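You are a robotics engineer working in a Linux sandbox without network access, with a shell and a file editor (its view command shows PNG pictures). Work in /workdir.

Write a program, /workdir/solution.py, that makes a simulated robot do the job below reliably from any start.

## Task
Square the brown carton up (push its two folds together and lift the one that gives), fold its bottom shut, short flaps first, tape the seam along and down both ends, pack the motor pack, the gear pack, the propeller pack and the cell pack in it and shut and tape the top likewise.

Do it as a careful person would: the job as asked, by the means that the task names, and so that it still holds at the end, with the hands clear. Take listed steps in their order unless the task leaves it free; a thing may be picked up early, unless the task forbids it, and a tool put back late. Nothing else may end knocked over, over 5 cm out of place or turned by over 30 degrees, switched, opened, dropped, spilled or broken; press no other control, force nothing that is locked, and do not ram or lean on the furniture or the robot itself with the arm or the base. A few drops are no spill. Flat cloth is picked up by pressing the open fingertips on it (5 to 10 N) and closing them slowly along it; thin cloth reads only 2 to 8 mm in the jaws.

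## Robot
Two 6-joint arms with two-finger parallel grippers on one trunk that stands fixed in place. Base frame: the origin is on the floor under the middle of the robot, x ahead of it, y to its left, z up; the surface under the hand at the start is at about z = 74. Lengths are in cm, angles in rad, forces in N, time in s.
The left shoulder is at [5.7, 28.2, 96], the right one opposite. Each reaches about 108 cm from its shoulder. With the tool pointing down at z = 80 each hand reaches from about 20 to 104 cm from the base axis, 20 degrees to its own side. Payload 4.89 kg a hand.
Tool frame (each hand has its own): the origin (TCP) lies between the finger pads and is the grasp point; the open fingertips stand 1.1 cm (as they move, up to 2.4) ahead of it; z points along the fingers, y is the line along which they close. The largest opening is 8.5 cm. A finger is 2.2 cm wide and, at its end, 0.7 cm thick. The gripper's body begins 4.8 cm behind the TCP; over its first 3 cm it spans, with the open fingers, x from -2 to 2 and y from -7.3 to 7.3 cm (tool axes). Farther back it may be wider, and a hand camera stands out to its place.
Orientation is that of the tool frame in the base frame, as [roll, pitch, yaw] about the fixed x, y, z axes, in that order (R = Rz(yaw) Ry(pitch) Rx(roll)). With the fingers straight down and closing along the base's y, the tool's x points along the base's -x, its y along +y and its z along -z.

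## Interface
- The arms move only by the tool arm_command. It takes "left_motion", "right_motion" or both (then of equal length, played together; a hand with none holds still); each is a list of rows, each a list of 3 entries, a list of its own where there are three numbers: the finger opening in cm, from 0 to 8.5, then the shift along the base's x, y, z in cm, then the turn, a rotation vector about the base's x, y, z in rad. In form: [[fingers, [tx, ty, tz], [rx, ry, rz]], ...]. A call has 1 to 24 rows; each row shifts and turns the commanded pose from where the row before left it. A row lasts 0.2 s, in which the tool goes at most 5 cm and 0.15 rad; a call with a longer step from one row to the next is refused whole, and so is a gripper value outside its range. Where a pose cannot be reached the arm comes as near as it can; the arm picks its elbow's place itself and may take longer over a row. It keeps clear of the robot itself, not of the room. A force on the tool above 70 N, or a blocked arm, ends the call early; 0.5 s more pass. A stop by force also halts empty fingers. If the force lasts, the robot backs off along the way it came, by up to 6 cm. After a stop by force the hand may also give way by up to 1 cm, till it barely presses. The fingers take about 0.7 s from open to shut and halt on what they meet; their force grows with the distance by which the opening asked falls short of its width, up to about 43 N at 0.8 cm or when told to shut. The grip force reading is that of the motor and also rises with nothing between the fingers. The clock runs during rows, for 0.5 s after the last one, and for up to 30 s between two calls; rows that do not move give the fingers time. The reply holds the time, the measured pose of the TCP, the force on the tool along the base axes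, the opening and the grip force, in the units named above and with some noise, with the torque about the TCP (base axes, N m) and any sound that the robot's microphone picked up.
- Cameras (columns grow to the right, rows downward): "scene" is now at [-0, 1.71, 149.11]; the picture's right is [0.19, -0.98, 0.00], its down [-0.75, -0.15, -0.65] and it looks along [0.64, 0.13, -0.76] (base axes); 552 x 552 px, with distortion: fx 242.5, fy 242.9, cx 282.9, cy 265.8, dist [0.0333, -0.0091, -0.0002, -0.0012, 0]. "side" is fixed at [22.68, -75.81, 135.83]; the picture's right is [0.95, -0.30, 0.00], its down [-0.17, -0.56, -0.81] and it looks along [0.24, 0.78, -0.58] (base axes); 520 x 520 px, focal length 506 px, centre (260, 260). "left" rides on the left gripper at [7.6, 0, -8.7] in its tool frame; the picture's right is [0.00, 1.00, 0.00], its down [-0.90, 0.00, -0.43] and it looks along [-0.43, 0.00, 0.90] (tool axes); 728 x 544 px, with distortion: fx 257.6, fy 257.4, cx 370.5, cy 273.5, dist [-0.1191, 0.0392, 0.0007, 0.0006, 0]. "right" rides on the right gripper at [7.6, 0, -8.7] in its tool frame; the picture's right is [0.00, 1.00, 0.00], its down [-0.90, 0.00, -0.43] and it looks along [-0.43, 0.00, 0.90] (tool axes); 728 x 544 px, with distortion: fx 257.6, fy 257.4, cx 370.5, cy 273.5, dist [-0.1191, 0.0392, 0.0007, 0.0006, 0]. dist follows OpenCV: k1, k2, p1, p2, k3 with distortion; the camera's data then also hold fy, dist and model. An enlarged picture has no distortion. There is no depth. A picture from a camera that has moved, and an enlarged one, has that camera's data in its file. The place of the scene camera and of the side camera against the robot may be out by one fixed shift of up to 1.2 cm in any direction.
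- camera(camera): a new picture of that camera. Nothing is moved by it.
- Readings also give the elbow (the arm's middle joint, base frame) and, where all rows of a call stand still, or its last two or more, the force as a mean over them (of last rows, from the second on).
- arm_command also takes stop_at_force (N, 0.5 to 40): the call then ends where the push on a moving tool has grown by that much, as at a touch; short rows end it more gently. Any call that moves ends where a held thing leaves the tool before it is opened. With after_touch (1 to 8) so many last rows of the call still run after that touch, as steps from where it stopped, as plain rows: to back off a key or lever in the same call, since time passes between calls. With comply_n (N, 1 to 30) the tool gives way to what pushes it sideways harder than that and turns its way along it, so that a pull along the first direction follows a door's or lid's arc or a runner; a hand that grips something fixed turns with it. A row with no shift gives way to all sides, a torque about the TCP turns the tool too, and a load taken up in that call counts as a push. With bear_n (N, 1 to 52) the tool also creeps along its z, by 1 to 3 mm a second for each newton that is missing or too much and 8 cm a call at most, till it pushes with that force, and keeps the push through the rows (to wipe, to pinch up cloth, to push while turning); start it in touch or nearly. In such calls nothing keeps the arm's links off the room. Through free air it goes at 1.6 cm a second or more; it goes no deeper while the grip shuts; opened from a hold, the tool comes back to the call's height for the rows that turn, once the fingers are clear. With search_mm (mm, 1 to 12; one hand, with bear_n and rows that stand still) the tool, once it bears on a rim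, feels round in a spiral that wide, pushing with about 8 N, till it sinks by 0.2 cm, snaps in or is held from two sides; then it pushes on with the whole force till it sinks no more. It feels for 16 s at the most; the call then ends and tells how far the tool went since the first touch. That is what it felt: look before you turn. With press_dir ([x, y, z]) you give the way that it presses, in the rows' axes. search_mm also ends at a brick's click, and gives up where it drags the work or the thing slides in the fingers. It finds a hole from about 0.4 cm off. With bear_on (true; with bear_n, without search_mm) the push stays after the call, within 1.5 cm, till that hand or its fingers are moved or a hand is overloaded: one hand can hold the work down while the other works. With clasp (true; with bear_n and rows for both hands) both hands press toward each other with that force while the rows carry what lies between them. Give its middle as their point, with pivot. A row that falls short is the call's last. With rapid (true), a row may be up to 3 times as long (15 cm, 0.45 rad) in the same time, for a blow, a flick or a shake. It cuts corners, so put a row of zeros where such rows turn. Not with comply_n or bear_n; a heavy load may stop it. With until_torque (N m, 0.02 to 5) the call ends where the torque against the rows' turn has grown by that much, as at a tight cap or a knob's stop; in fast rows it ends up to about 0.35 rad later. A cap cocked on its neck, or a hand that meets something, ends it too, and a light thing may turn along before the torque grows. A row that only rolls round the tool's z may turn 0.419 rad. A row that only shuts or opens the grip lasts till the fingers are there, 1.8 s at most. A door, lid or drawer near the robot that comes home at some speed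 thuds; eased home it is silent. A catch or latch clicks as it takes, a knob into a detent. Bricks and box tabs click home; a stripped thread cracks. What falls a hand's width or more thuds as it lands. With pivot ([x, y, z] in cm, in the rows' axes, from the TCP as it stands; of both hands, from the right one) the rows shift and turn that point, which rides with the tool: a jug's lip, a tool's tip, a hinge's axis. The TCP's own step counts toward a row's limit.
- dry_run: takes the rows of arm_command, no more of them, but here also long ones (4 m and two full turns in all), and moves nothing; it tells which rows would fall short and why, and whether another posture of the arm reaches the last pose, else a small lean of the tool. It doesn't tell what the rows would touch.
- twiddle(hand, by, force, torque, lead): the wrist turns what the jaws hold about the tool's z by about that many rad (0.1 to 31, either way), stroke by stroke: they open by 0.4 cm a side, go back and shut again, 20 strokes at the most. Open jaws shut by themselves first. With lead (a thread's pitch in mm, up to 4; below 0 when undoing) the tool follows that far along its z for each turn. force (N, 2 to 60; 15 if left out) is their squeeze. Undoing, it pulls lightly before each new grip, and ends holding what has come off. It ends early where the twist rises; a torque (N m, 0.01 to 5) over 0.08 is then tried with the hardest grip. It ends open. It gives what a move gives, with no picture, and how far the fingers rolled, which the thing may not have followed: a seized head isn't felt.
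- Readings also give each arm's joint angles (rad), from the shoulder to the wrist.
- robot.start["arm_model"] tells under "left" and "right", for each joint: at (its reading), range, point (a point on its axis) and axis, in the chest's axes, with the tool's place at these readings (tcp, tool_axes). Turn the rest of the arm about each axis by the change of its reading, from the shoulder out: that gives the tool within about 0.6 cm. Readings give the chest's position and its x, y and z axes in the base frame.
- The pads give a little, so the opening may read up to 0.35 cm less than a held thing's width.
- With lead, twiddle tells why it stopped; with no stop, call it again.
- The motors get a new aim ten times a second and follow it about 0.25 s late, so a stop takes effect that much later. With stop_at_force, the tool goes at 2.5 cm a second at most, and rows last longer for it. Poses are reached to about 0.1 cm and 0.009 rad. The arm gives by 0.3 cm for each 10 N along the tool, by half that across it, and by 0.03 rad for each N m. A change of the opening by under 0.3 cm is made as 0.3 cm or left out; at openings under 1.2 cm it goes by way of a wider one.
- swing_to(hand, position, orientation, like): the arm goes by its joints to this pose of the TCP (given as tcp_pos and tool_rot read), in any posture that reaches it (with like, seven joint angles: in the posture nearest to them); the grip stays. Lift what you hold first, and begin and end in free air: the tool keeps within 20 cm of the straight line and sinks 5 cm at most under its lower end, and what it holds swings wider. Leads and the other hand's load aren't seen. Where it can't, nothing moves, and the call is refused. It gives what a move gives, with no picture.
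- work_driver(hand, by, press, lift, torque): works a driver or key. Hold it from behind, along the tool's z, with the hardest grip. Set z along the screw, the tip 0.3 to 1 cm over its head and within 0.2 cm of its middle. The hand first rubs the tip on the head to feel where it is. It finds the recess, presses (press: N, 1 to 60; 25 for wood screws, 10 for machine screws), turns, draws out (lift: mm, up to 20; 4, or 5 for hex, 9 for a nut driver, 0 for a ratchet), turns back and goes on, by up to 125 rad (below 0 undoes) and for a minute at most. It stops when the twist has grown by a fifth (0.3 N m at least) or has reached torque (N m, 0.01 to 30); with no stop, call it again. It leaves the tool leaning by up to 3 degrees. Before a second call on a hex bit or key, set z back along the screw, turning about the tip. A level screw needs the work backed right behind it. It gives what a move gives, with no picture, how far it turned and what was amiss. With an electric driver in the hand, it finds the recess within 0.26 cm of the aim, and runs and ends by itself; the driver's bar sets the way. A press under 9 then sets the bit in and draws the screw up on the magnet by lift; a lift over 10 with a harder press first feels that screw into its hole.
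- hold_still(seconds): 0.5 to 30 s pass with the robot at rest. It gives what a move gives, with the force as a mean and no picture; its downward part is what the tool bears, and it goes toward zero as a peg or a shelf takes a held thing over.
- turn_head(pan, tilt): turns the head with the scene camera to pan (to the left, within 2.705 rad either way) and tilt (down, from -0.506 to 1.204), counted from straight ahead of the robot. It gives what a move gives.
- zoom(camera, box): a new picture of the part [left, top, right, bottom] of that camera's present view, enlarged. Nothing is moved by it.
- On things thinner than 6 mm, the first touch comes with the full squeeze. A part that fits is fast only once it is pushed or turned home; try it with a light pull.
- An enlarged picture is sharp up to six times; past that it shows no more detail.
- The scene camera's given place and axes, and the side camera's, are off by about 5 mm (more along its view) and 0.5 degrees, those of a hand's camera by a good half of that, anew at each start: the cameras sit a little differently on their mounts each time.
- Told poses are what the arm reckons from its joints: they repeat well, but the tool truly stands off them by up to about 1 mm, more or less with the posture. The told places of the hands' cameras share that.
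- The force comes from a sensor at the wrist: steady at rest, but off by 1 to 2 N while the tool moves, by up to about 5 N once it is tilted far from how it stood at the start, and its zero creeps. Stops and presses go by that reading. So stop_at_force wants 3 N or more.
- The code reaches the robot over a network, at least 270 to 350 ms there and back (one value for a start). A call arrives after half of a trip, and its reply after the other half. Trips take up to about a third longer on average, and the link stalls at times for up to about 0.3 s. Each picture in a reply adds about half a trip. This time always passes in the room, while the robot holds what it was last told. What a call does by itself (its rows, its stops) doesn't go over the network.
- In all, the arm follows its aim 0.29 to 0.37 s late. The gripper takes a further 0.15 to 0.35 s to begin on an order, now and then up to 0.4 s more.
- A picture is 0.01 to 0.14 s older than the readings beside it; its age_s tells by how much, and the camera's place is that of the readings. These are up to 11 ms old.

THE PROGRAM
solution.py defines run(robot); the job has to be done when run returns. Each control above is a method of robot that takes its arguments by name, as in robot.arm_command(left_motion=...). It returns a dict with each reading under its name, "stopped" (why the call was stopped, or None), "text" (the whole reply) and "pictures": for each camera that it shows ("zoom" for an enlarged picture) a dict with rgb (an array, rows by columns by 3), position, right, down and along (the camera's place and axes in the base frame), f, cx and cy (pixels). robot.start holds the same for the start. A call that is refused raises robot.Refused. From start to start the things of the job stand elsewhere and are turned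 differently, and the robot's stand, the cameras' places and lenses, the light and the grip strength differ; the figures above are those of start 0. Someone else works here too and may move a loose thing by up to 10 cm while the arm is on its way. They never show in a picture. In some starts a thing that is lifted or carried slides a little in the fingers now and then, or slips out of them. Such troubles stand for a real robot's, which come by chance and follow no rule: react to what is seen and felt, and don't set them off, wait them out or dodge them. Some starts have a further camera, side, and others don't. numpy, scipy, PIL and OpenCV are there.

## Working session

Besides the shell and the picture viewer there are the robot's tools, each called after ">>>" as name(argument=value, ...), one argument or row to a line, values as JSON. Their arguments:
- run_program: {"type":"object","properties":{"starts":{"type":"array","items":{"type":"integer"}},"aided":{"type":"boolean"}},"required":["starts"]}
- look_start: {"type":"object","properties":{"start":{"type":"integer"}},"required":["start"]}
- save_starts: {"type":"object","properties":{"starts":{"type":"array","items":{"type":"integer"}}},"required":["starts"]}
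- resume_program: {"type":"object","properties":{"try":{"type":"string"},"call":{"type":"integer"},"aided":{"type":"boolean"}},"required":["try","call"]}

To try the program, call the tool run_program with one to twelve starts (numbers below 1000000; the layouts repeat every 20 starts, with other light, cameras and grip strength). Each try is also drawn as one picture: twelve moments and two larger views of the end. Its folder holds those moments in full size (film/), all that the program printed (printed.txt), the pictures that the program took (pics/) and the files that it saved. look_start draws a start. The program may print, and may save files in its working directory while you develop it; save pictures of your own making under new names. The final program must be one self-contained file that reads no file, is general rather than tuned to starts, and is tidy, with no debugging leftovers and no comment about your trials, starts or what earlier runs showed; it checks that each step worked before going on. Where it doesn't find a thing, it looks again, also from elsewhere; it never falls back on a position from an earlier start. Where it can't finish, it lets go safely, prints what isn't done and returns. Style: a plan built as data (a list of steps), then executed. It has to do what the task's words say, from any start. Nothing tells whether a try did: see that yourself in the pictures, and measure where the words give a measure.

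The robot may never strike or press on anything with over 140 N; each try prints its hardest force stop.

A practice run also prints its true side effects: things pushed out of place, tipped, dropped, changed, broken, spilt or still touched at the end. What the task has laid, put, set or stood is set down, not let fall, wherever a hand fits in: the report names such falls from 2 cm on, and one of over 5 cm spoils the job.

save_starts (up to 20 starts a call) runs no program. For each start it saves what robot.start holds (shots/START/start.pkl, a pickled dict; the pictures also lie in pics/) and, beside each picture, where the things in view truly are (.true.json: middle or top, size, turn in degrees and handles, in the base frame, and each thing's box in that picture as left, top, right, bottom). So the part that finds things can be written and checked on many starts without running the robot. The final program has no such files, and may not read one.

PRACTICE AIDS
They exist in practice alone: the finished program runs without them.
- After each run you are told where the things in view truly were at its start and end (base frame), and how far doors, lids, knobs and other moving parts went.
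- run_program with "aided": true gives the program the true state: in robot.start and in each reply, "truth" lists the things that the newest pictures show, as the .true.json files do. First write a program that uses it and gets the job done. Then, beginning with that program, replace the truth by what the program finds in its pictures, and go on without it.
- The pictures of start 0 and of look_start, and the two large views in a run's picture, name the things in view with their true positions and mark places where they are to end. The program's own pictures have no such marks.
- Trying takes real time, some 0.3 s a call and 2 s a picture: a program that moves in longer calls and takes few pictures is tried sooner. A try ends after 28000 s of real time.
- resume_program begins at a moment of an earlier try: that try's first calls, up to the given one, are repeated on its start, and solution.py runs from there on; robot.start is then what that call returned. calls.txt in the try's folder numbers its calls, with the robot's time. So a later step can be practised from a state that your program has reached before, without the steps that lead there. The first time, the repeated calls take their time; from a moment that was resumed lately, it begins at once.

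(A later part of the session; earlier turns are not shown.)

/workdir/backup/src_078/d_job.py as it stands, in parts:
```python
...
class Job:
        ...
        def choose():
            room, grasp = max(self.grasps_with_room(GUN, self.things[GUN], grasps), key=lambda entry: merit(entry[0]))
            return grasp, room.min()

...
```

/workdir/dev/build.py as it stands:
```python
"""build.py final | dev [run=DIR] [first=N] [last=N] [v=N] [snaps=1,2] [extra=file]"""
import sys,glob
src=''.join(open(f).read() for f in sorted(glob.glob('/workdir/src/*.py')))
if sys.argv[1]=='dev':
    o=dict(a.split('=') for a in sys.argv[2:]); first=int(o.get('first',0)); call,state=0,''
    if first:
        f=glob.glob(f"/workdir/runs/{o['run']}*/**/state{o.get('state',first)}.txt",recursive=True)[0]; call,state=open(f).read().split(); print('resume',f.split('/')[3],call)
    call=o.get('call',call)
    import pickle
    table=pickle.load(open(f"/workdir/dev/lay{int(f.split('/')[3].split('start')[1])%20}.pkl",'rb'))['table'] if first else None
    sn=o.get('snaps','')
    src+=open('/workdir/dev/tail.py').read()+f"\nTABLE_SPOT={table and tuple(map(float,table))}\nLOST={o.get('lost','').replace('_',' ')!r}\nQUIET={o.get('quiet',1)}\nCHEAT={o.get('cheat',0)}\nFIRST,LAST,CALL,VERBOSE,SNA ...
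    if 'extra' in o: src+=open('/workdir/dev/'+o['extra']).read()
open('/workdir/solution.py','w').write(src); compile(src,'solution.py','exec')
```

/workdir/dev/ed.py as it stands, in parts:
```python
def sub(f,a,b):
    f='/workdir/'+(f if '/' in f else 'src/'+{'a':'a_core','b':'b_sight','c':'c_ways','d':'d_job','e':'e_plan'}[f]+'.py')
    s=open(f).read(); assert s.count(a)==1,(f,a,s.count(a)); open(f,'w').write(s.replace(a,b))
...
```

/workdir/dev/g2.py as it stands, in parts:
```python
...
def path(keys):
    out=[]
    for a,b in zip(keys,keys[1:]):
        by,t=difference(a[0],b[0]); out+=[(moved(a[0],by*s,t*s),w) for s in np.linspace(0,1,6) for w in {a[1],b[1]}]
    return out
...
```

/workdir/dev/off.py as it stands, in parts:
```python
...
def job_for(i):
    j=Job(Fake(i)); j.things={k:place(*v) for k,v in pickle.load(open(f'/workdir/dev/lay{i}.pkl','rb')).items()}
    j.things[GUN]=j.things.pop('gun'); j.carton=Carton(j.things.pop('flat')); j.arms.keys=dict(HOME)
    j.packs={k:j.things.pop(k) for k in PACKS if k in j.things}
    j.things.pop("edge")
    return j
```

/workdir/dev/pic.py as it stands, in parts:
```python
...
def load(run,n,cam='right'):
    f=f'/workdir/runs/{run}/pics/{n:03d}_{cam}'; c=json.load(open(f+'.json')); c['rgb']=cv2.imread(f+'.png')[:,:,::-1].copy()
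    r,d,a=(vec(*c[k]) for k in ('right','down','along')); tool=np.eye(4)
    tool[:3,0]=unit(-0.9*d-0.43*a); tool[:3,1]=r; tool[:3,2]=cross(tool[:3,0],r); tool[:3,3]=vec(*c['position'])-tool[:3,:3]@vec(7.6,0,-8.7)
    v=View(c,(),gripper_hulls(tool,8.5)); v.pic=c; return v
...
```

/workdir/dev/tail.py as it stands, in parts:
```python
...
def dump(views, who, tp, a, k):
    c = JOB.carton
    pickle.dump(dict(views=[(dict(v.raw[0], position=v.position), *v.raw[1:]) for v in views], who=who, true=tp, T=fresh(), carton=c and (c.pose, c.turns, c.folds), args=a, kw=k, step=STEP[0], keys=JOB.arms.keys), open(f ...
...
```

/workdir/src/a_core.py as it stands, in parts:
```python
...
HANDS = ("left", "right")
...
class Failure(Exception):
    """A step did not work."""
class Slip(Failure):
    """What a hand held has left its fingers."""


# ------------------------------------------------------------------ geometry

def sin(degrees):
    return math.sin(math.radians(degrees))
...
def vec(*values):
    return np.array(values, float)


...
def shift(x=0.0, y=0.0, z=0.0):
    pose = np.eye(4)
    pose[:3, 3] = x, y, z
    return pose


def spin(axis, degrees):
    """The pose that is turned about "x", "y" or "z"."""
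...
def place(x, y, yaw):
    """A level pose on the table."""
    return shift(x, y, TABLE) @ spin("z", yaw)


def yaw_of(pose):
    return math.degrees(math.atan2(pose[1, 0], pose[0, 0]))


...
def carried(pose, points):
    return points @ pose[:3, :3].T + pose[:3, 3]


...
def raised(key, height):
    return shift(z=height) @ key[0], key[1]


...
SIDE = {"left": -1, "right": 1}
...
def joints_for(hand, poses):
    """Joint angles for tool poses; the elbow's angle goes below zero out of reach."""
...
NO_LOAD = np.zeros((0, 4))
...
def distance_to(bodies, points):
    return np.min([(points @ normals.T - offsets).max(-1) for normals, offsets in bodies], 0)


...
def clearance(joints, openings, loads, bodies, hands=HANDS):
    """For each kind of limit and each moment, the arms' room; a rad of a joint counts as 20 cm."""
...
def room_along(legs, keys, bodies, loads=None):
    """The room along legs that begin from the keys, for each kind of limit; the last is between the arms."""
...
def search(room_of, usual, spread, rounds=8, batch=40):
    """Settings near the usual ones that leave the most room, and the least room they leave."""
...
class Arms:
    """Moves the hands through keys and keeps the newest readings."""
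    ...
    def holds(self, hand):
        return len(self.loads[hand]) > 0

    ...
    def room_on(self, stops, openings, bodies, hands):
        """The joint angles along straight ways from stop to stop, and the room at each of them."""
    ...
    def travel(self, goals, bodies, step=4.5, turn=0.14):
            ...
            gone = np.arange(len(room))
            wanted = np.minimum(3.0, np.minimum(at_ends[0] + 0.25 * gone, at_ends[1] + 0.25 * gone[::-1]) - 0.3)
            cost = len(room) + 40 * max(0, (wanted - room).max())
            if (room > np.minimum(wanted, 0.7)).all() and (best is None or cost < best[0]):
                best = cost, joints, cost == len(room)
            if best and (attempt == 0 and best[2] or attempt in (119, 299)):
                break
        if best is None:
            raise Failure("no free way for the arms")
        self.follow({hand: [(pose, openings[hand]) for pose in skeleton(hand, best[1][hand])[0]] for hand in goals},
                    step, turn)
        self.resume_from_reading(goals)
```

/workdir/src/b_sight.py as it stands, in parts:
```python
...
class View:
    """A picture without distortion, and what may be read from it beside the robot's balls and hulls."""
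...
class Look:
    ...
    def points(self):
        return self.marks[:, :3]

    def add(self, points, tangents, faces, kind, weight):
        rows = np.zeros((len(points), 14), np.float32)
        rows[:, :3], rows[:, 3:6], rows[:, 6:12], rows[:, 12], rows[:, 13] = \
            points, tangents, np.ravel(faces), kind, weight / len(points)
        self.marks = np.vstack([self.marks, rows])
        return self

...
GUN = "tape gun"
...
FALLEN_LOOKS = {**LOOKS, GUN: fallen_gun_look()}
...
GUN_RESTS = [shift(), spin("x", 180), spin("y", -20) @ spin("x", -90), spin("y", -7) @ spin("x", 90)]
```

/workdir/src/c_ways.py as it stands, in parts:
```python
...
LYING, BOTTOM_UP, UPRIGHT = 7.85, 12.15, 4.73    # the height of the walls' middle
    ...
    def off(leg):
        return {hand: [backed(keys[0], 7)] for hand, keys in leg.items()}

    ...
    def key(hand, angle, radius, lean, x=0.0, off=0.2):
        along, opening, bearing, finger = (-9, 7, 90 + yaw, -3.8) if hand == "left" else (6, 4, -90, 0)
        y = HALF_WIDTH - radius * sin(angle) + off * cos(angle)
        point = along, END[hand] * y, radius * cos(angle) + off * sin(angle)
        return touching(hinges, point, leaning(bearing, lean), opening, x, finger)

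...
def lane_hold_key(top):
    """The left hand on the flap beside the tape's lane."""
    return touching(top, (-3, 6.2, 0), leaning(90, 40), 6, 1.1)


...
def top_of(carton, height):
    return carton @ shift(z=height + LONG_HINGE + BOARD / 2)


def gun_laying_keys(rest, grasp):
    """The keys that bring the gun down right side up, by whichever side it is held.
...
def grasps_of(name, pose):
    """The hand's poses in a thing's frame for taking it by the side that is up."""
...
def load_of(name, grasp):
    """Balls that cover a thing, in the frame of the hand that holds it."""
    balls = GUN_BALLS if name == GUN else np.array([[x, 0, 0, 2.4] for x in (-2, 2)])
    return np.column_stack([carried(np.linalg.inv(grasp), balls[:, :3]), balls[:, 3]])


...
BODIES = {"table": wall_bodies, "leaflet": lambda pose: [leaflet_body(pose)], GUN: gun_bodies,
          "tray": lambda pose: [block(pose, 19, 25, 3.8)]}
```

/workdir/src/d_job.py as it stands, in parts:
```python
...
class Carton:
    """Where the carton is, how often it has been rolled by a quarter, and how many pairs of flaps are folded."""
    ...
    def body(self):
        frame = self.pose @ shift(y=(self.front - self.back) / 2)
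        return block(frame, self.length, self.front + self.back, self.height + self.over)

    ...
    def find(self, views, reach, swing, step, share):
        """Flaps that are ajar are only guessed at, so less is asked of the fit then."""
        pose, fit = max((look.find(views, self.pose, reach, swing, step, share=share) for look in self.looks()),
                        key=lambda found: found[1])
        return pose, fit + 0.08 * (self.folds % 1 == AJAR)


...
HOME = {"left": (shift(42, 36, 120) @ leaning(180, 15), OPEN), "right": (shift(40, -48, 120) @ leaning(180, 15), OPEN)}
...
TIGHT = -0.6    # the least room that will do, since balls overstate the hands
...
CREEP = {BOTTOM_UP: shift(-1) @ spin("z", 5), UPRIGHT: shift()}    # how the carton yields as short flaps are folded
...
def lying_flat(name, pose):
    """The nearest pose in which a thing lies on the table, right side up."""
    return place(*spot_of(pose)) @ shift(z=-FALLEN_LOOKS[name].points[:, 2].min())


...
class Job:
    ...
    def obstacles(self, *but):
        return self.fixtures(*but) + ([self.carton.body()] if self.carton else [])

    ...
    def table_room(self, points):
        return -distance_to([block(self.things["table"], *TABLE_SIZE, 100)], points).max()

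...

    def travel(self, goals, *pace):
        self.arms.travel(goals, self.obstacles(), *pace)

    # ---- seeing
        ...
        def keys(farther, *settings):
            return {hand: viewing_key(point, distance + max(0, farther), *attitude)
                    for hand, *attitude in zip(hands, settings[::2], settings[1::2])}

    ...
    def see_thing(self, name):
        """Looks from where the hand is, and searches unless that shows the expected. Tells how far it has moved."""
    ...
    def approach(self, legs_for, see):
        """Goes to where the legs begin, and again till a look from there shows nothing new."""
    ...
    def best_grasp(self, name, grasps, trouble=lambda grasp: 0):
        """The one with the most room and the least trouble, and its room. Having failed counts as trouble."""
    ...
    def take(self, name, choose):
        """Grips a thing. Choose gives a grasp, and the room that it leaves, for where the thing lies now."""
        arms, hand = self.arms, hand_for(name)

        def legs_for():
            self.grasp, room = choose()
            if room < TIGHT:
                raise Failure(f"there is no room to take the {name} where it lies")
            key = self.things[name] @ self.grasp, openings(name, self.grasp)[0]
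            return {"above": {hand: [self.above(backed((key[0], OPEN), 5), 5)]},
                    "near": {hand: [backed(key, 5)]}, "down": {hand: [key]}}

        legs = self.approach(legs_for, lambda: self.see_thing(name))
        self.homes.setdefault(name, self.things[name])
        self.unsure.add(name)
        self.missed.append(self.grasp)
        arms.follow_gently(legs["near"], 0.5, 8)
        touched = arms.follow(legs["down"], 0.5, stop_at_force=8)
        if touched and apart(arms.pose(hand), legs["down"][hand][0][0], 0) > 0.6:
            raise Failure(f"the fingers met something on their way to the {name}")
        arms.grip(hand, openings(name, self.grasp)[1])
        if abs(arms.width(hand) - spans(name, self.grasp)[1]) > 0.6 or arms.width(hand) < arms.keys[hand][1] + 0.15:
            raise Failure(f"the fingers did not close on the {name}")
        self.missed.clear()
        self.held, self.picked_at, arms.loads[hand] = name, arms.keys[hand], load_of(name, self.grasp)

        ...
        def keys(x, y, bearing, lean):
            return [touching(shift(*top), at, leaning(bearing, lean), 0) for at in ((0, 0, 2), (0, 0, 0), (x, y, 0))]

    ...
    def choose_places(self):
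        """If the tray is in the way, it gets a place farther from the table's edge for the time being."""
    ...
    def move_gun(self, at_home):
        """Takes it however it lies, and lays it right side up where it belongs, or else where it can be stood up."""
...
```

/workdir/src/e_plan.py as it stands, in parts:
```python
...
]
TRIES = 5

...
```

```bash
cd /workdir && cat dev/off.py; cat > dev/mclift.py <<'EOF'
exec(open('/workdir/dev/off.py').read())
import os
class Got(Exception): pass
def one(i,N=14):
    j=job_for(i); f=f'/tmp/places{i}.pkl'
    if os.path.exists(f): j.places=pickle.load(open(f,'rb'))
    else: j.choose_places(); pickle.dump(j.places,open(f,'wb'))
    if 'tray' in j.places: j.things['tray']=j.places['tray']
    j.carton=Carton(j.places['bottom']@CREEP[BOTTOM_UP],1,2); home=j.homes[GUN]=j.things[GUN]; rng=np.random.default_rng(i)
    A=j.arms
    def follow(leg,*a,**k):
        for h in leg: A.keys[h]=leg[h][-1]
        return False
    A.follow=follow; A.resume_from_reading=lambda h:None
    cache={}; br=j.best_rest
    def best_rest(g,h):
        k=(g.round(2).tobytes(),h)
        if k not in cache: cache[k]=br(g,h)
        return cache[k]
    j.best_rest=best_rest
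    def slide(*a): raise Got('drag')
    j.slide_free=slide
    cases=[]
    def take(name,choose):
        j.grasp,room=choose(); key=j.things[name]@j.grasp,0.0
        j.unsure.add(name); A.keys['right']=key; A.loads['right']=load_of(name,j.grasp)
        rest,_=j.best_rest(j.grasp,False); way=gun_laying_keys(rest,j.grasp)
        cases.append(dict(keys=dict(A.keys),loads=dict(A.loads),goal=raised(way[0],7),bodies=j.obstacles(),room=room,i=i,r=r,xy=xy))
        raise Got('take')
    j.take=take
    look=FALLEN_LOOKS[GUN]; mid=look.points.mean(0); res=[]
    top=top_of(j.carton.pose,j.carton.height)
    while len(res)<N:
        r=rng.choice(4,p=[.2,.15,.55,.1]); s=rng.uniform(0.4,1); a=carried(home,mid); b=carried(j.carton.pose,vec(-18,0,0))
        xy=(a+(b-a)*s)[:2]+rng.normal(0,6,2); yaw=yaw_of(home)+s*20+rng.normal(0,25+50*s)
        p=place(*xy,yaw)@shift(z=0.2-((look.points-mid)@GUN_RESTS[r][2,:3]).min())@GUN_RESTS[r]@shift(*-mid)
        if r==0: p=lying_flat(GUN,p)
        pts=carried(p,look.points)
        if distance_to([b for k in ('leaflet','tray','table') for b in BODIES[k](j.things[k])]+[j.carton.body()],pts).min()<0.3 or j.table_room(carried(p,mid)[None])<2: continue
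        j.things[GUN]=p; j.unsure.clear(); A.keys=dict(HOME); A.loads={h:NO_LOAD for h in HANDS}
        A.keys['left']=lane_hold_key(top); j.unloaded=np.zeros(3)
        try: j.move_gun(False); o='ok'
        except Got as g: o=str(g)
        except Failure as e: o='FAIL'
        res.append(o)
    print(i,{o:res.count(o) for o in set(res)},flush=True)
    pickle.dump(cases,open(f'/tmp/lift{i}.pkl','wb'))
for i in map(int,sys.argv[1:]): one(i)
EOF
(OMP_NUM_THREADS=1 timeout 560 python3 dev/mclift.py 3 0 1 2 4 &  OMP_NUM_THREADS=1 timeout 560 python3 dev/mclift.py 5 6 8 9 10; wait)
```

```text
exec(open('/workdir/dev/vis.py').read())
class Fake:
    def __init__(s,i): s.start=pickle.load(open(f'/workdir/shots/{i}/start.pkl','rb'))
def job_for(i):
    j=Job(Fake(i)); j.things={k:place(*v) for k,v in pickle.load(open(f'/workdir/dev/lay{i}.pkl','rb')).items()}
    j.things[GUN]=j.things.pop('gun'); j.carton=Carton(j.things.pop('flat')); j.arms.keys=dict(HOME)
    j.packs={k:j.things.pop(k) for k in PACKS if k in j.things}
    j.things.pop("edge")
    return j
3 {'take': 11, 'drag': 3}
5 {'take': 9, 'drag': 5}
0 {'drag': 5, 'take': 9}
1 {'take': 8, 'drag': 6}
6 {'take': 13, 'drag': 1}
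8 {'take': 12, 'drag': 2}
2 {'take': 14}
4 {'take': 11, 'drag': 3}
9 {'take': 9, 'drag': 5}
10 {'take': 11, 'drag': 3}
```

```bash
cd /workdir && cat > dev/mclift2.py <<'EOF'
exec(open('/workdir/dev/off.py').read())
import glob,time
j=job_for(0); A=j.arms
def follow(leg,*a,**k):
    for h in leg: A.keys[h]=leg[h][-1]
A.follow=follow; A.resume_from_reading=lambda h:None
cases=[c for f in sorted(glob.glob('/tmp/lift*.pkl')) for c in pickle.load(open(f,'rb'))]
def attempt(c,mode):
    A.keys=dict(c['keys']); A.loads=dict(c['loads']); key=A.keys['right']; by=(0,0,9)
    if mode:
        def way(x,y,z): return [raised(key,4),(shift(x,y,z)@key[0],key[1])]
        by,_=search(lambda *by: room_along([{'right':way(*by)[1:]}],A.keys,c['bodies'],A.loads),(0,0,11),(4,4,2),4,20)
    A.keys['right']=shift(*by)@key[0],key[1]
    room=room_along([{'right':[A.keys['right']]}],A.keys,c['bodies'],A.loads)
    try: A.travel({'right':c['goal']},c['bodies'],3,0.1); ok=True
    except Failure: ok=False
    return ok,room,np.array(by)
n=[0,0]
for c in cases[int(sys.argv[1])::2]:
    a,b=attempt(c,0),attempt(c,1); n[0]+=not a[0]; n[1]+=not b[0]
    if not(a[0] and b[0]) or a[1].min()<-0.6: print(c['i'],c['r'],c['xy'].round(0),a[0],a[1].round(1),b[0],b[1].round(1),b[2].round(0))
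print(len(cases)//2,n)
EOF
(OMP_NUM_THREADS=1 timeout 560 python3 dev/mclift2.py 0 &  OMP_NUM_THREADS=1 timeout 560 python3 dev/mclift2.py 1; wait)
```

```text
53 [0, 0]
1 2 [ 36. -35.] False [ 0.4  0.3  5.1 10.2  3.4] False [ 2.9  4.8  2.9 14.6  2.9] [-2.  3. 13.]
53 [1, 1]
```

```bash
cd /workdir && cat > dev/mclift3.py <<'EOF'
exec(open('/workdir/dev/off.py').read())
import glob,time
np.set_printoptions(precision=1,suppress=True,linewidth=200)
j=job_for(0); A=j.arms
cases=[c for c in pickle.load(open('/tmp/lift1.pkl','rb')) if c['r']==2 and np.allclose(c['xy'].round(0),[36,-35])]
c=cases[0]; A.keys=dict(c['keys']); A.loads=dict(c['loads']); A.keys['right']=raised(A.keys['right'],9)
ends={h:joints_for(h,np.array([A.keys[h][0],{'right':c['goal']}.get(h,A.keys[h])[0]])) for h in HANDS}
print(ends['right'].round(2), A.keys['right'][0][:3,3], c['goal'][0][:3,3])
joints,room=A.room_on({h:list(ends[h]) for h in HANDS},{h:2.2 for h in HANDS},c['bodies'],['right'])
print(clearance(joints,{h:np.full(len(room),2.2) for h in HANDS},A.loads,c['bodies'],['right'])[:,::3])
EOF
python3 dev/mclift3.py
```

```text
[[ 0.8  0.1  2.7  2.8  2.5 -1.6]
 [-1.   0.3  2.2  1.7  0.6  1.9]] [ 28.7 -28.3  86.8] [ 51.6 -49.5  87.1]
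[[ 0.5  1.1  1.6  2.1  2.7  3.2  3.7  4.2  4.8  5.3  5.8  6.4  6.9  7.4  7.9  8.5  9.   9.5  9.   7.1]
 [ 0.6  1.7  2.7  3.8  4.8  1.4 -2.5 -4.  -1.8  3.   8.6 11.1 12.2 13.  13.8 14.6 15.2 15.8 16.5 17.1]
 [ 5.3  4.7  3.6  1.8  2.  -2.3 -6.9 -8.3 -8.5 -7.9 -6.6 -2.7  1.3  1.2 -3.1 -8.  -8.9 -2.5  3.9  9.6]
 [ 9.1  5.9  2.9  0.2 -2.3 -4.3 -5.8 -6.7 -7.  -6.7 -5.9 -4.6 -3.  -1.3  0.5  2.3  4.1  5.8  7.3  8.6]
 [ 2.8  1.5  1.2  1.  -0.7 -3.1 -4.4 -2.3  0.8  3.3  5.4  7.9  8.1  7.8  7.5  5.1  9.6 12.1 12.  12.2]]
```

```bash
cd /workdir && cat > dev/mclift4.py <<'EOF'
exec(open('/workdir/dev/off.py').read())
import glob,time
np.set_printoptions(precision=1,suppress=True,linewidth=200)
j=job_for(0); A=j.arms
c=[c for c in pickle.load(open('/tmp/lift1.pkl','rb')) if c['r']==2 and np.allclose(c['xy'].round(0),[36,-35])][0]
cases=[c]
# the case of the gun that lay against the carton's end
import base64
st=pickle.loads(base64.b64decode(open('runs/100_start423/state13.txt').read().split()[1]))
d=pickle.load(open('runs/101_start423/see173.pkl','rb'))
j.things.update(st['things']); j.homes=st['homes']; j.carton=Carton(*st['carton']); j.unsure={GUN}
views=[View(dict(v[0],rgb=cv2.imdecode(v[0]['rgb'],1)),*v[1:]) for v in d['views']]
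p,fit=FALLEN_LOOKS[GUN].find(views,*d['args'],**d['kw']); print(fit)
rng=np.random.default_rng(0)
for k in range(8):
    j.things[GUN]=shift(*rng.normal(0,1.0,2))@p@spin('z',rng.normal(0,4)); A.keys=dict(d['keys'])
    grasps=[g for g in grasps_of(GUN,j.things[GUN]) if j.best_rest(g,False)[1]>0]
    g,room=j.best_grasp(GUN,grasps); A.keys['right']=j.things[GUN]@g,0.0
    rest,_=j.best_rest(g,False)
    cases.append(dict(keys=dict(A.keys),loads={'left':NO_LOAD,'right':load_of(GUN,g)},goal=raised(gun_laying_keys(rest,g)[0],7),bodies=j.obstacles()))
pickle.dump(cases,open('/tmp/hard.pkl','wb'))
EOF
cat > dev/mclift5.py <<'EOF'
exec(open('/workdir/dev/off.py').read())
np.set_printoptions(precision=1,suppress=True,linewidth=200)
j=job_for(0); A=j.arms
for c in pickle.load(open('/tmp/hard.pkl','rb')):
    A.keys=dict(c['keys']); A.loads=c['loads']; A.keys['right']=raised(A.keys['right'],9); goals={'right':c['goal']}
    ends={h:joints_for(h,np.array([A.keys[h][0],goals.get(h,A.keys[h])[0]])) for h in HANDS}; op={h:2.2 for h in HANDS}
    at_ends=clearance(ends,{h:np.full(2,2.2) for h in HANDS},A.loads,c['bodies'],goals).min(0); out=[]
    for mean,sd in (([0,-.15,0,0,0,0],.2),([0,-.1,-.2,0,0,0],.2),([0,-.1,-.25,-.25,0,0],.12),([0,0,-.3,-.3,0,0],.12),([0,-.15,-.15,-.3,0,0],.1),([0,-.1,-.15,0,0,0],.1)):
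        rng=np.random.default_rng(1); n=0
        for attempt in range(150):
            stops={h:list(ends[h]) for h in HANDS}
            for share in (0.2,0.8):
                for h in HANDS:
                    via=ends[h][0]+(ends[h][1]-ends[h][0])*(share+rng.uniform(-.2,.2))
                    stops[h].insert(-1,via+rng.normal(mean,sd)*rng.uniform(.2,2.5)*(h in goals))
            joints,room=A.room_on(stops,op,c['bodies'],goals); gone=np.arange(len(room))
            wanted=np.minimum(3.0,np.minimum(at_ends[0]+.25*gone,at_ends[1]+.25*gone[::-1])-.3)
            n+=(room>np.minimum(wanted,.7)).all()
        out.append(int(n))
    print(ends['right'].ravel(),at_ends,out)
EOF
python3 dev/mclift4.py && python3 dev/mclift5.py
```

```text
0.5036705906132589
[ 0.8  0.   2.7  2.8  2.5 -1.6 -1.   0.3  2.2  1.7  0.6  1.9] [0.3 6.5] [0, 0, 0, 0, 0, 0]
[ 0.6  0.4  2.7  3.6  2.4 -2.2 -0.8  0.4  2.1  3.5  0.6 -0.4] [0.6 6.5] [0, 0, 0, 0, 0, 0]
[ 0.6  0.4  2.7  3.7  2.4 -2.2 -0.8  0.4  2.1  3.5  0.6 -0.4] [0.3 6.5] [0, 0, 0, 0, 1, 0]
[ 0.6  0.5  2.7  3.8  2.4 -2.3 -0.8  0.4  2.1  3.5  0.6 -0.4] [-1.7  6.5] [0, 0, 1, 0, 1, 2]
[ 0.1 -0.2  2.6  2.6  1.7  0.7 -1.1  0.5  2.   0.   0.5 -0.9] [1.1 1.9] [0, 0, 0, 0, 0, 0]
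[ 0.1 -0.2  2.7  2.6  1.7  0.6 -1.1  0.5  2.   0.   0.5 -0.9] [0.5 1.9] [0, 0, 0, 0, 0, 0]
[ 0.1 -0.2  2.6  2.6  1.7  0.6 -1.1  0.5  2.   0.   0.5 -0.9] [0.8 1.9] [0, 0, 0, 0, 0, 0]
[ 0.6  0.4  2.7  3.7  2.4 -2.2 -0.8  0.4  2.1  3.5  0.6 -0.4] [-1.   6.5] [0, 0, 0, 0, 1, 0]
[ 0.5  0.5  2.7  3.7  2.4 -2.3 -0.8  0.4  2.1  3.5  0.6 -0.4] [0.3 6.5] [0, 0, 0, 0, 0, 0]
```

```bash
cd /workdir && cat > dev/mclift6.py <<'EOF'
exec(open('/workdir/dev/off.py').read())
np.set_printoptions(precision=1,suppress=True,linewidth=200)
j=job_for(0); A=j.arms
for c in pickle.load(open('/tmp/hard.pkl','rb')):
    A.keys=dict(c['keys']); A.loads=c['loads']; A.keys['right']=raised(A.keys['right'],9); goals={'right':c['goal']}
    ends={h:joints_for(h,np.array([A.keys[h][0],goals.get(h,A.keys[h])[0]])) for h in HANDS}; op={h:2.2 for h in HANDS}
    at_ends=clearance(ends,{h:np.full(2,2.2) for h in HANDS},A.loads,c['bodies'],goals).min(0); out=[]
    for mode in range(6):
        rng=np.random.default_rng(1); n=0; why=np.zeros(6,int)
        for attempt in range(100):
            stops={h:list(ends[h][[0,0,0,1]]) for h in HANDS}
            a,b=A.keys['right'][0],goals['right'][0]
            if mode==0: P=[shift(*rng.normal((5,0,20),8))@p for p in (a,b)]
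            if mode==1: P=[shift(*rng.normal((5,-12,20),8))@p for p in (a,b)]
            if mode==2:
                s=rng.normal((55,-55,110),8); P=[shift(*s-p[:3,3])@p for p in (a,b)]
            if mode==3:
                s=rng.normal((45,-60,105),10); P=[shift(*s-p[:3,3])@p for p in (a,b)]
            if mode==4:
                s=rng.normal(b[:3,3]+(0,0,20),10); P=[shift(*s-p[:3,3])@p for p in (a,b)]
            if mode==5:
                s=rng.normal(b[:3,3]+(0,0,20),10); P=[shift(*s-a[:3,3])@a,shift(*rng.normal((0,0,20),8))@b]
            stops['right'][1:3]=joints_for('right',np.array(P))
            joints,room=A.room_on(stops,op,c['bodies'],goals); gone=np.arange(len(room))
            wanted=np.minimum(3.0,np.minimum(at_ends[0]+.25*gone,at_ends[1]+.25*gone[::-1])-.3)
            ok=(room>np.minimum(wanted,.7)); n+=ok.all()
            if not ok.all():
                k=np.argmin(ok); why[clearance({h:joints[h][k:k+1] for h in HANDS},{h:np.full(1,2.2) for h in HANDS},A.loads,c['bodies'],goals).argmin()]+=1; why[5]+=k<4
        out.append((int(n),''.join(str(min(9,w//10)) for w in why)))
    print(at_ends,out)
EOF
python3 dev/mclift6.py
```

```text
[0.3 6.5] [(0, '010076'), (0, '140037'), (0, '000098'), (0, '231037'), (0, '000088'), (0, '010078')]
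[0.6 6.5] [(1, '009009'), (0, '207009'), (0, '009009'), (0, '306009'), (0, '009009'), (0, '009009')]
[0.3 6.5] [(0, '108009'), (0, '405009'), (0, '108009'), (0, '603009'), (0, '009009'), (0, '009009')]
[-1.7  6.5] [(0, '009009'), (1, '026005'), (0, '009003'), (0, '108000'), (0, '009008'), (0, '009007')]
[1.1 1.9] [(0, '006038'), (1, '203034'), (2, '005048'), (7, '004312'), (3, '005049'), (6, '005048')]
[0.5 1.9] [(0, '009009'), (1, '206004'), (2, '009008'), (8, '005302'), (4, '009009'), (5, '009008')]
[0.8 1.9] [(0, '008019'), (0, '205025'), (2, '006028'), (7, '003313'), (3, '007019'), (6, '007018')]
[-1.   6.5] [(0, '009009'), (1, '026015'), (0, '009005'), (0, '108001'), (0, '009009'), (0, '009009')]
[0.3 6.5] [(0, '009009'), (0, '108009'), (0, '009009'), (0, '009009'), (0, '009009'), (0, '009009')]
```

```bash
cd /workdir && cat > dev/mclift7.py <<'EOF'
exec(open('/workdir/dev/off.py').read())
import glob,time
np.set_printoptions(precision=1,suppress=True,linewidth=200)
j=job_for(0); A=j.arms
def follow(leg,*a,**k):
    for h in leg: A.keys[h]=leg[h][-1]
A.follow=follow; A.resume_from_reading=lambda h:None
def attempt(c,usual,spread):
    A.keys=dict(c['keys']); A.loads=dict(c['loads']); key=A.keys['right']; by=(0,0,9); rw=0
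    if usual:
        def way(x,y,z): return [(shift(x*s,y*s,4+(z-4)*s)@key[0],key[1]) for s in (0.33,0.66,1)]
        def room_of(*by):
            w=way(*by)
            return np.append(room_along([{'right':w[-1:]}],A.keys,c['bodies'],A.loads)-4,room_along([{'right':w}],A.keys,c['bodies'],A.loads))
        by,_=search(room_of,usual,spread,6,24); rw=room_of(*by)[5:].min()
    A.keys['right']=shift(*by)@key[0],key[1]
    room=room_along([{'right':[A.keys['right']]}],A.keys,c['bodies'],A.loads)
    try: A.travel({'right':c['goal']},c['bodies'],3,0.1); ok=True
    except Failure: ok=False
    return f'{ok} {room.min():.1f} {rw:.1f} {np.array(by).round(0)}'
for c in pickle.load(open('/tmp/hard.pkl','rb')):
    print(attempt(c,None,None),'|',attempt(c,(0,0,12),(6,6,4)),'|',attempt(c,(0,-8,16),(10,10,5)))
EOF
python3 dev/mclift7.py
```

```text
False 0.3 0.0 [0 0 9] | False 3.3 0.7 [-2.  2. 18.] | True 5.6 -0.0 [ 20. -12.  25.]
False 0.6 0.0 [0 0 9] | True 2.1 0.3 [-7.  4. 19.] | True 3.8 0.2 [ 15. -12.  26.]
False 0.3 0.0 [0 0 9] | True 2.4 -0.5 [-1.  4. 19.] | True 3.6 0.3 [ 16. -11.  26.]
True -1.7 0.0 [0 0 9] | True 2.3 -1.0 [ 12. -12.  18.] | True 2.5 -0.6 [ 15. -11.  25.]
False 1.1 0.0 [0 0 9] | True 6.2 1.3 [  5. -10.  19.] | True 11.1 3.4 [ 15. -27.  25.]
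True 0.5 0.0 [0 0 9] | True 6.5 1.4 [  9. -11.  19.] | True 11.0 3.0 [ 17. -25.  25.]
False 0.8 0.0 [0 0 9] | True 5.6 1.4 [  4. -12.  19.] | True 10.9 3.5 [ 15. -28.  26.]
False -1.0 0.0 [0 0 9] | True 1.2 -0.4 [-4.  0. 18.] | True 3.5 0.2 [ 11. -12.  25.]
False 0.3 0.0 [0 0 9] | True 1.9 0.1 [-9.  4. 18.] | True 4.4 0.1 [ 12. -10.  25.]
```

```bash
cd /workdir && cat dev/ed.py; cat > /tmp/e.py <<'EOF'
exec(open('/workdir/dev/ed.py').read())
sub('a','''    """What a hand held has left its fingers."""
''','''    """What a hand held has left its fingers."""


class NoWay(Failure):
    """No way was found from where the hands are to where they should go."""
''')
sub('a','raise Failure("no free way for the arms")','raise NoWay("no free way for the arms")')
sub('d','''    def travel(self, goals, *pace):
        self.arms.travel(goals, self.obstacles(), *pace)
''','''    def make_for_room(self, hand):
        """Takes a hand straight up and out to where it can turn freely, if there is such a way."""
        def way(*by):
            return [(shift(*share * vec(*by)) @ pose, opening) for share in (0.15, 0.4, 0.7, 1)]

        def room_at(keys):
            return room_along([{hand: keys}], arms.keys, bodies, arms.loads)

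        arms, bodies, (pose, opening) = self.arms, self.obstacles(), self.arms.keys[hand]
        by, _ = search(lambda *by: np.append(room_at(way(*by)), room_at(way(*by)[-1:]) - 4),
                       (0, -8 * SIDE[hand], 16), (10, 10, 5), 6, 24)
        if room_at(way(*by)).min() > min(0, room_at([(pose, opening)]).min()) + TIGHT:
            arms.follow({hand: way(*by)}, 2)

    def travel(self, goals, *pace):
        try:
            self.arms.travel(goals, self.obstacles(), *pace)
        except NoWay:
            for hand in goals:
                self.make_for_room(hand)
            self.arms.travel(goals, self.obstacles(), *pace)
''')
sub('d','''        legs = self.approach(legs_for, lambda: self.see_thing(name))
        self.homes.setdefault(name, self.things[name])
        self.unsure.add(name)
        self.missed.append(self.grasp)
''','''        try:
            legs = self.approach(legs_for, lambda: self.see_thing(name))
        finally:
            self.missed.append(self.grasp)
        self.homes.setdefault(name, self.things[name])
        self.unsure.add(name)
''')
sub('e','TRIES = 5','TRIES = 8')
EOF
python3 /tmp/e.py; python3 dev/build.py final; cat > dev/mclift8.py <<'EOF'
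exec(open('/workdir/dev/off.py').read())
import glob,time
np.set_printoptions(precision=1,suppress=True,linewidth=200)
j=job_for(0); A=j.arms
log=[]
def follow(leg,*a,**k):
    for h in leg: log.append(leg[h][-1][0][:3,3]-A.keys[h][0][:3,3]); A.keys[h]=leg[h][-1]
A.follow=follow; A.resume_from_reading=lambda h:None
for c in pickle.load(open('/tmp/hard.pkl','rb')):
    A.keys=dict(c['keys']); A.loads=dict(c['loads']); A.keys['right']=raised(A.keys['right'],9); j.obstacles=lambda: c['bodies']; log.clear(); t=time.time()
    try: j.travel({'right':c['goal']},3,0.1); ok=True
    except Failure: ok=False
    print(ok,log,round(time.time()-t,1))
EOF
head -5 dev/vis.py; python3 dev/mclift8.py
```

```text
def sub(f,a,b):
    f='/workdir/'+(f if '/' in f else 'src/'+{'a':'a_core','b':'b_sight','c':'c_ways','d':'d_job','e':'e_plan'}[f]+'.py')
    s=open(f).read(); assert s.count(a)==1,(f,a,s.count(a)); open(f,'w').write(s.replace(a,b))
def between(f,a,z,b):
    f='/workdir/'+(f if '/' in f else 'src/'+{'a':'a_core','b':'b_sight','c':'c_ways','d':'d_job','e':'e_plan'}[f]+'.py')
    s=open(f).read(); assert s.count(a)==1,(f,a,s.count(a)); i=s.index(a); j=len(s) if z is None else s.index(z,i+1); open(f,'w').write(s[:i]+b+s[j:])
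import sys,json,glob,pickle,time
for f in('a_core','b_sight','c_ways','d_job'): exec(open(f'/workdir/src/{f}.py').read())
np.set_printoptions(precision=2,suppress=True,linewidth=220)
def truth(s):
    T={}
True [array([12.7, -7.9, 22.5]), array([ 10.2, -13.2, -22.2])] 4.1
True [array([ 3.3, -3.8, 22.3]), array([ 30.8, -28.4,  -3.2])] 2.4
True [array([ 5.5, -4.4, 22.7]), array([ 28.7, -27.3,  -3.5])] 2.3
True [array([ 33.1, -33. ,  19.1])] 0.9
True [array([  9.4, -28. ,  16. ]), array([4.8, 6.1, 1.6])] 2.0
True [array([ 15.3, -22.2,  17.6])] 0.3
True [array([  7. , -28. ,  14.6]), array([6.7, 6. , 3. ])] 2.1
True [array([ 3.8, -4.6, 22.3]), array([ 30.1, -28.6,  -3.1])] 1.7
True [array([ 2.4, -3. , 22. ]), array([ 30.5, -28.6,  -2.8])] 1.9
```

```bash
cd /workdir && cat > dev/trav.py <<'EOF'

_tr, _n = Arms.travel, []
def _travel(self, goals, bodies, *a):
    if self.holds('right') and not _n:
        _n.append(1); print('forced no way'); raise NoWay('forced')
    return _tr(self, goals, bodies, *a)
Arms.travel = _travel
EOF
python3 dev/build.py dev run=100_start423 first=10 state=13 call=162 lost=tape_gun last=12 v=2 extra=trav.py
```

```text
resume 100_start423 85
```

>>> resume_program(
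  try="099_start423",
  call=162,
)

```text
start 423: the program ran to its end; ended at 638 s after 31 calls; force stops 0; side effects: kit carton back bottom is still touched; kit carton front bottom is still touched; picture: runs/103_start423/film.png
truly, at the start (base frame, cm): brown carton middle [50.4, -13.5, 74.2], turned -82.0 degrees; motor pack middle [58.8, 16.2, 75.9], turned -164.0 degrees; brown carton inside top [46.5, -14.1, 81.8], turned -82.0 degrees; gear pack middle [56.3, 24.9, 75.7], turned -164.0 degrees; propeller pack middle [47.3, 12.9, 75.6], turned -164.0 degrees; cell pack middle [44.8, 21.6, 76.0], turned -164.0 degrees; brown carton back top flap middle [60.9, -27.1, 75.1], turned to 0.0 degrees (shut 90.0, open 0.0); brown carton back wall middle [52.6, -28.4, 75.1], turned to 178.0 degrees (shut 90.0, open 0.0); brown carton right top flap middle [61.0, -30.2, 74.4], turned to -0.0 degrees (shut 90.0, open 0.0); brown carton right wall middle [53.1, -31.4, 74.4], turned to 2.0 degrees (shut 90.0, open 0.0); brown carton front top flap middle [58.7, -12.3, 74.2], turned to 0.0 degrees (shut 90.0, open 0.0); brown carton back bottom flap middle [44.4, -29.6, 75.1], turned to 0.0 degrees (shut 90.0, open 0.0); brown carton left top flap middle [57.9, -9.4, 74.8], turned to 0.0 degrees (shut 90.0, open 0.0); brown carton left wall middle [50.0, -10.5, 74.8], turned to 2.0 degrees (shut 90.0, open 0.0); brown carton right bottom flap middle [45.2, -32.5, 74.4], turned to -0.0 degrees (shut 90.0, open 0.0); brown carton front bottom flap middle [42.2, -14.8, 74.2], turned to 0.0 degrees (shut 90.0, open 0.0)
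truly, at the end (base frame, cm): brown carton middle [45.2, -16.8, 86.1], turned -121.0 degrees; motor pack middle [58.8, 16.2, 75.9], turned -164.0 degrees; brown carton inside top [51.8, -20.7, 90.1], turned -121.0 degrees; gear pack middle [56.3, 24.9, 75.7], turned -164.0 degrees; propeller pack middle [47.3, 12.9, 75.6], turned -164.0 degrees; cell pack middle [44.8, 21.6, 76.0], turned -164.0 degrees; brown carton right bottom flap middle [48.2, -26.8, 90.4], turned to 89.3 degrees (shut 90.0, open 0.0); brown carton front bottom flap middle [48.4, -18.7, 91.6], turned to 76.0 degrees (shut 90.0, open 0.0); brown carton back bottom flap middle [55.0, -23.0, 91.4], turned to 79.2 degrees (shut 90.0, open 0.0); brown carton right wall middle [46.2, -30.0, 86.1], turned to 88.4 degrees (shut 90.0, open 0.0); brown carton left bottom flap middle [55.1, -14.9, 90.4], turned to 89.2 degrees (shut 90.0, open 0.0); brown carton back wall middle [58.2, -25.0, 86.1], turned to 91.6 degrees (shut 90.0, open 0.0); brown carton right top flap middle [46.2, -29.9, 78.2], turned to 1.4 degrees (shut 90.0, open 0.0); brown carton front top flap middle [45.3, -16.8, 77.8], turned to 1.3 degrees (shut 90.0, open 0.0); brown carton back top flap middle [58.0, -24.9, 77.8], turned to 2.4 degrees (shut 90.0, open 0.0); brown carton left top flap middle [57.2, -11.7, 78.2], turned to 0.0 degrees (shut 90.0, open 0.0)
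truly, parts that move: brown carton back top flap turns from 90 (shut) to 0 (open) degrees: 0 at the start, 0 to 2.4 on the way, 2.4 at the end; brown carton back wall turns from 90 (shut) to 0 (open) degrees: 178 at the start, 91.5 to 178 on the way, 91.6 at the end; brown carton right top flap turns from 90 (shut) to 0 (open) degrees: -0 at the start, -0 to 1.4 on the way, 1.4 at the end; brown carton right wall turns from 90 (shut) to 0 (open) degrees: 2 at the start, 2 to 88.5 on the way, 88.4 at the end; brown carton front top flap turns from 90 (shut) to 0 (open) degrees: 0 at the start, 0 to 1.7 on the way, 1.3 at the end; brown carton back bottom flap turns from 90 (shut) to 0 (open) degrees: 0 at the start, 0 to 81.1 on the way, 79.2 at the end; brown carton left top flap turns from 90 (shut) to 0 (open) degrees: 0 at the start, 0 to 0 on the way, 0 at the end; brown carton left wall turns from 90 (shut) to 0 (open) degrees: 2 at the start, 2 to 88.4 on the way, 88.4 at the end
.20
forced no way
  search make_for_room [ 6. -6. 22.] room 0.2 at 0
  180 600s make_for_room:1410 r13 l[-0.5 0.5 6.0] R[-0.4 0.7 -5.8]w2.20
  181 607s travel:449 r24 l[-0.5 1.2 6.3] R[-0.8 0.6 -3.8]w2.20
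  182 610s travel:449 r12 l[-0.4 1.1 6.2] R[-0.0 -0.1 -4.1]w2.20
  183 616s move_gun:1974 r24 l[-0.4 0.8 6.0] R[-0.5 0.4 -0.1]w2.20
  184 618s move_gun:1974 r2 l[-0.2 1.1 6.2] R[0.5 -0.3 0.0]w2.20
  185 620s set_down:tape gun r16 l[-0.2 1.5 4.7] R[0.1 -0.4 -3.0]w2.20 STOP row 10 (right hand): the force on the tool change
  186 622s release:400 r1 l[-0.8 1.0 4.8] R[0.0 0.5 -0.3]w6.04
  187 624s set_down:tape gun r4 l[-0.9 0.4 4.9] R[-0.4 -0.9 -0.3]w6.04
  188 see_thing tape gun [58.7 -62.4 13.1] fit 0.32
#11 see where the bottom's seam lies @188 624s
  190 carton 1,2 moved [-1.2 -0.1 4.9] fit 0.38
  191 634s travel:449 r24 l[-1.4 0.6 5.2] R[-0.4 -0.4 -0.1]w8.53
  192 638s travel:449 r9 l[-0.5 0.6 5.3] R[-0.3 -2.0 0.4]w8.53
  193 carton 1,2 moved [-0.7 -0.1 4.4] fit 0.31
END @193 638s
```

```bash
cd /workdir && python3 dev/build.py final; cut -c1-200 runs/103_start423/printed.txt | head -40
```

```text
#10 have the tape gun at hand while holding the bottom @162 532s
  163 535s travel:449 r8 l[-0.2 1.2 5.9] R[-0.8 -1.2 0.4]w8.53
  164 fallen tape gun views 1 reach 14 [38.7 -29.2 79.4] up [0.0 0.1 -1.0] fit 0.38
  165 544s travel:449 r19 l[-0.3 0.8 5.8] R[0.7 -2.1 0.3]w8.53
  167 551s travel:449 r24 l[-0.6 0.5 5.9] R[0.7 -1.3 -0.1]w8.53
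  168 557s travel:449 r24 l[-0.6 1.0 6.2] R[0.5 -1.2 0.3]w8.53
  169 559s travel:449 r4 l[-0.5 1.1 6.0] R[-0.0 -1.5 0.1]w8.53
  170 fallen tape gun views 2 reach 4 [38.9 -29.2 79.5] up [0.0 0.0 -1.0] fit 0.33
  170 search_for tape gun [36.8 -28.2 -28.4] fit 0.01
  search taping_grasp [ 8. -3. -9.] room -33.5 at 3
  171 575s travel:449 r24 l[-0.6 0.5 5.9] R[-1.2 1.6 -0.9]w8.53
  172 577s travel:449 r4 l[-0.6 0.3 6.0] R[-1.0 0.7 -1.0]w8.53
  173 see_thing tape gun [38.8 -28.9 -31.8] fit 0.50
  174 580s travel:449 r1 l[-0.8 0.2 5.6] R[-0.6 0.7 -1.2]w8.53
  175 585s take:tape gun r24 l[-0.6 0.5 5.9] R[-0.1 0.3 -0.8]w6.00
  176 588s take:tape gun r9 l[-0.7 0.7 6.0] R[-0.6 0.5 -0.4]w6.00
  177 591s take:tape gun r10 l[-0.7 0.7 5.9] R[-0.5 0.7 -0.8]w6.00
  178 593s take:tape gun r1 l[-0.7 0.6 5.8] R[-0.4 1.3 -0.6]w2.20
  179 597s move_gun:1972 r5 l[-0.8 0.6 6.1] R[-0.9 0.4 -5.0]w2.20
forced no way
  search make_for_room [ 6. -6. 22.] room 0.2 at 0
  180 600s make_for_room:1410 r13 l[-0.5 0.5 6.0] R[-0.4 0.7 -5.8]w2.20
  181 607s travel:449 r24 l[-0.5 1.2 6.3] R[-0.8 0.6 -3.8]w2.20
  182 610s travel:449 r12 l[-0.4 1.1 6.2] R[-0.0 -0.1 -4.1]w2.20
  183 616s move_gun:1974 r24 l[-0.4 0.8 6.0] R[-0.5 0.4 -0.1]w2.20
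  184 618s move_gun:1974 r2 l[-0.2 1.1 6.2] R[0.5 -0.3 0.0]w2.20
  185 620s set_down:tape gun r16 l[-0.2 1.5 4.7] R[0.1 -0.4 -3.0]w2.20 STOP row 10 (right hand): the force on the tool change
  186 622s release:400 r1 l[-0.8 1.0 4.8] R[0.0 0.5 -0.3]w6.04
  187 624s set_down:tape gun r4 l[-0.9 0.4 4.9] R[-0.4 -0.9 -0.3]w6.04
  188 see_thing tape gun [58.7 -62.4 13.1] fit 0.32
#11 see where the bottom's seam lies @188 624s
  190 carton 1,2 moved [-1.2 -0.1 4.9] fit 0.38
  191 634s travel:449 r24 l[-1.4 0.6 5.2] R[-0.4 -0.4 -0.1]w8.53
  192 638s travel:449 r9 l[-0.5 0.6 5.3] R[-0.3 -2.0 0.4]w8.53
  193 carton 1,2 moved [-0.7 -0.1 4.4] fit 0.31
END @193 638s
                                                                                                                                                                                                        
```

```bash
cd /workdir && python3 dev/build.py final && awk 'length>120' solution.py | wc -l && python3 -m pyflakes solution.py 2>&1 | head; cp solution.py backup/solution_104.py; cp -r src backup/src_104; md5sum solution.py
```

```text
0
python3.13: No module named pyflakes
0c118576b4d30cd6449105601e9e52b0  solution.py
```

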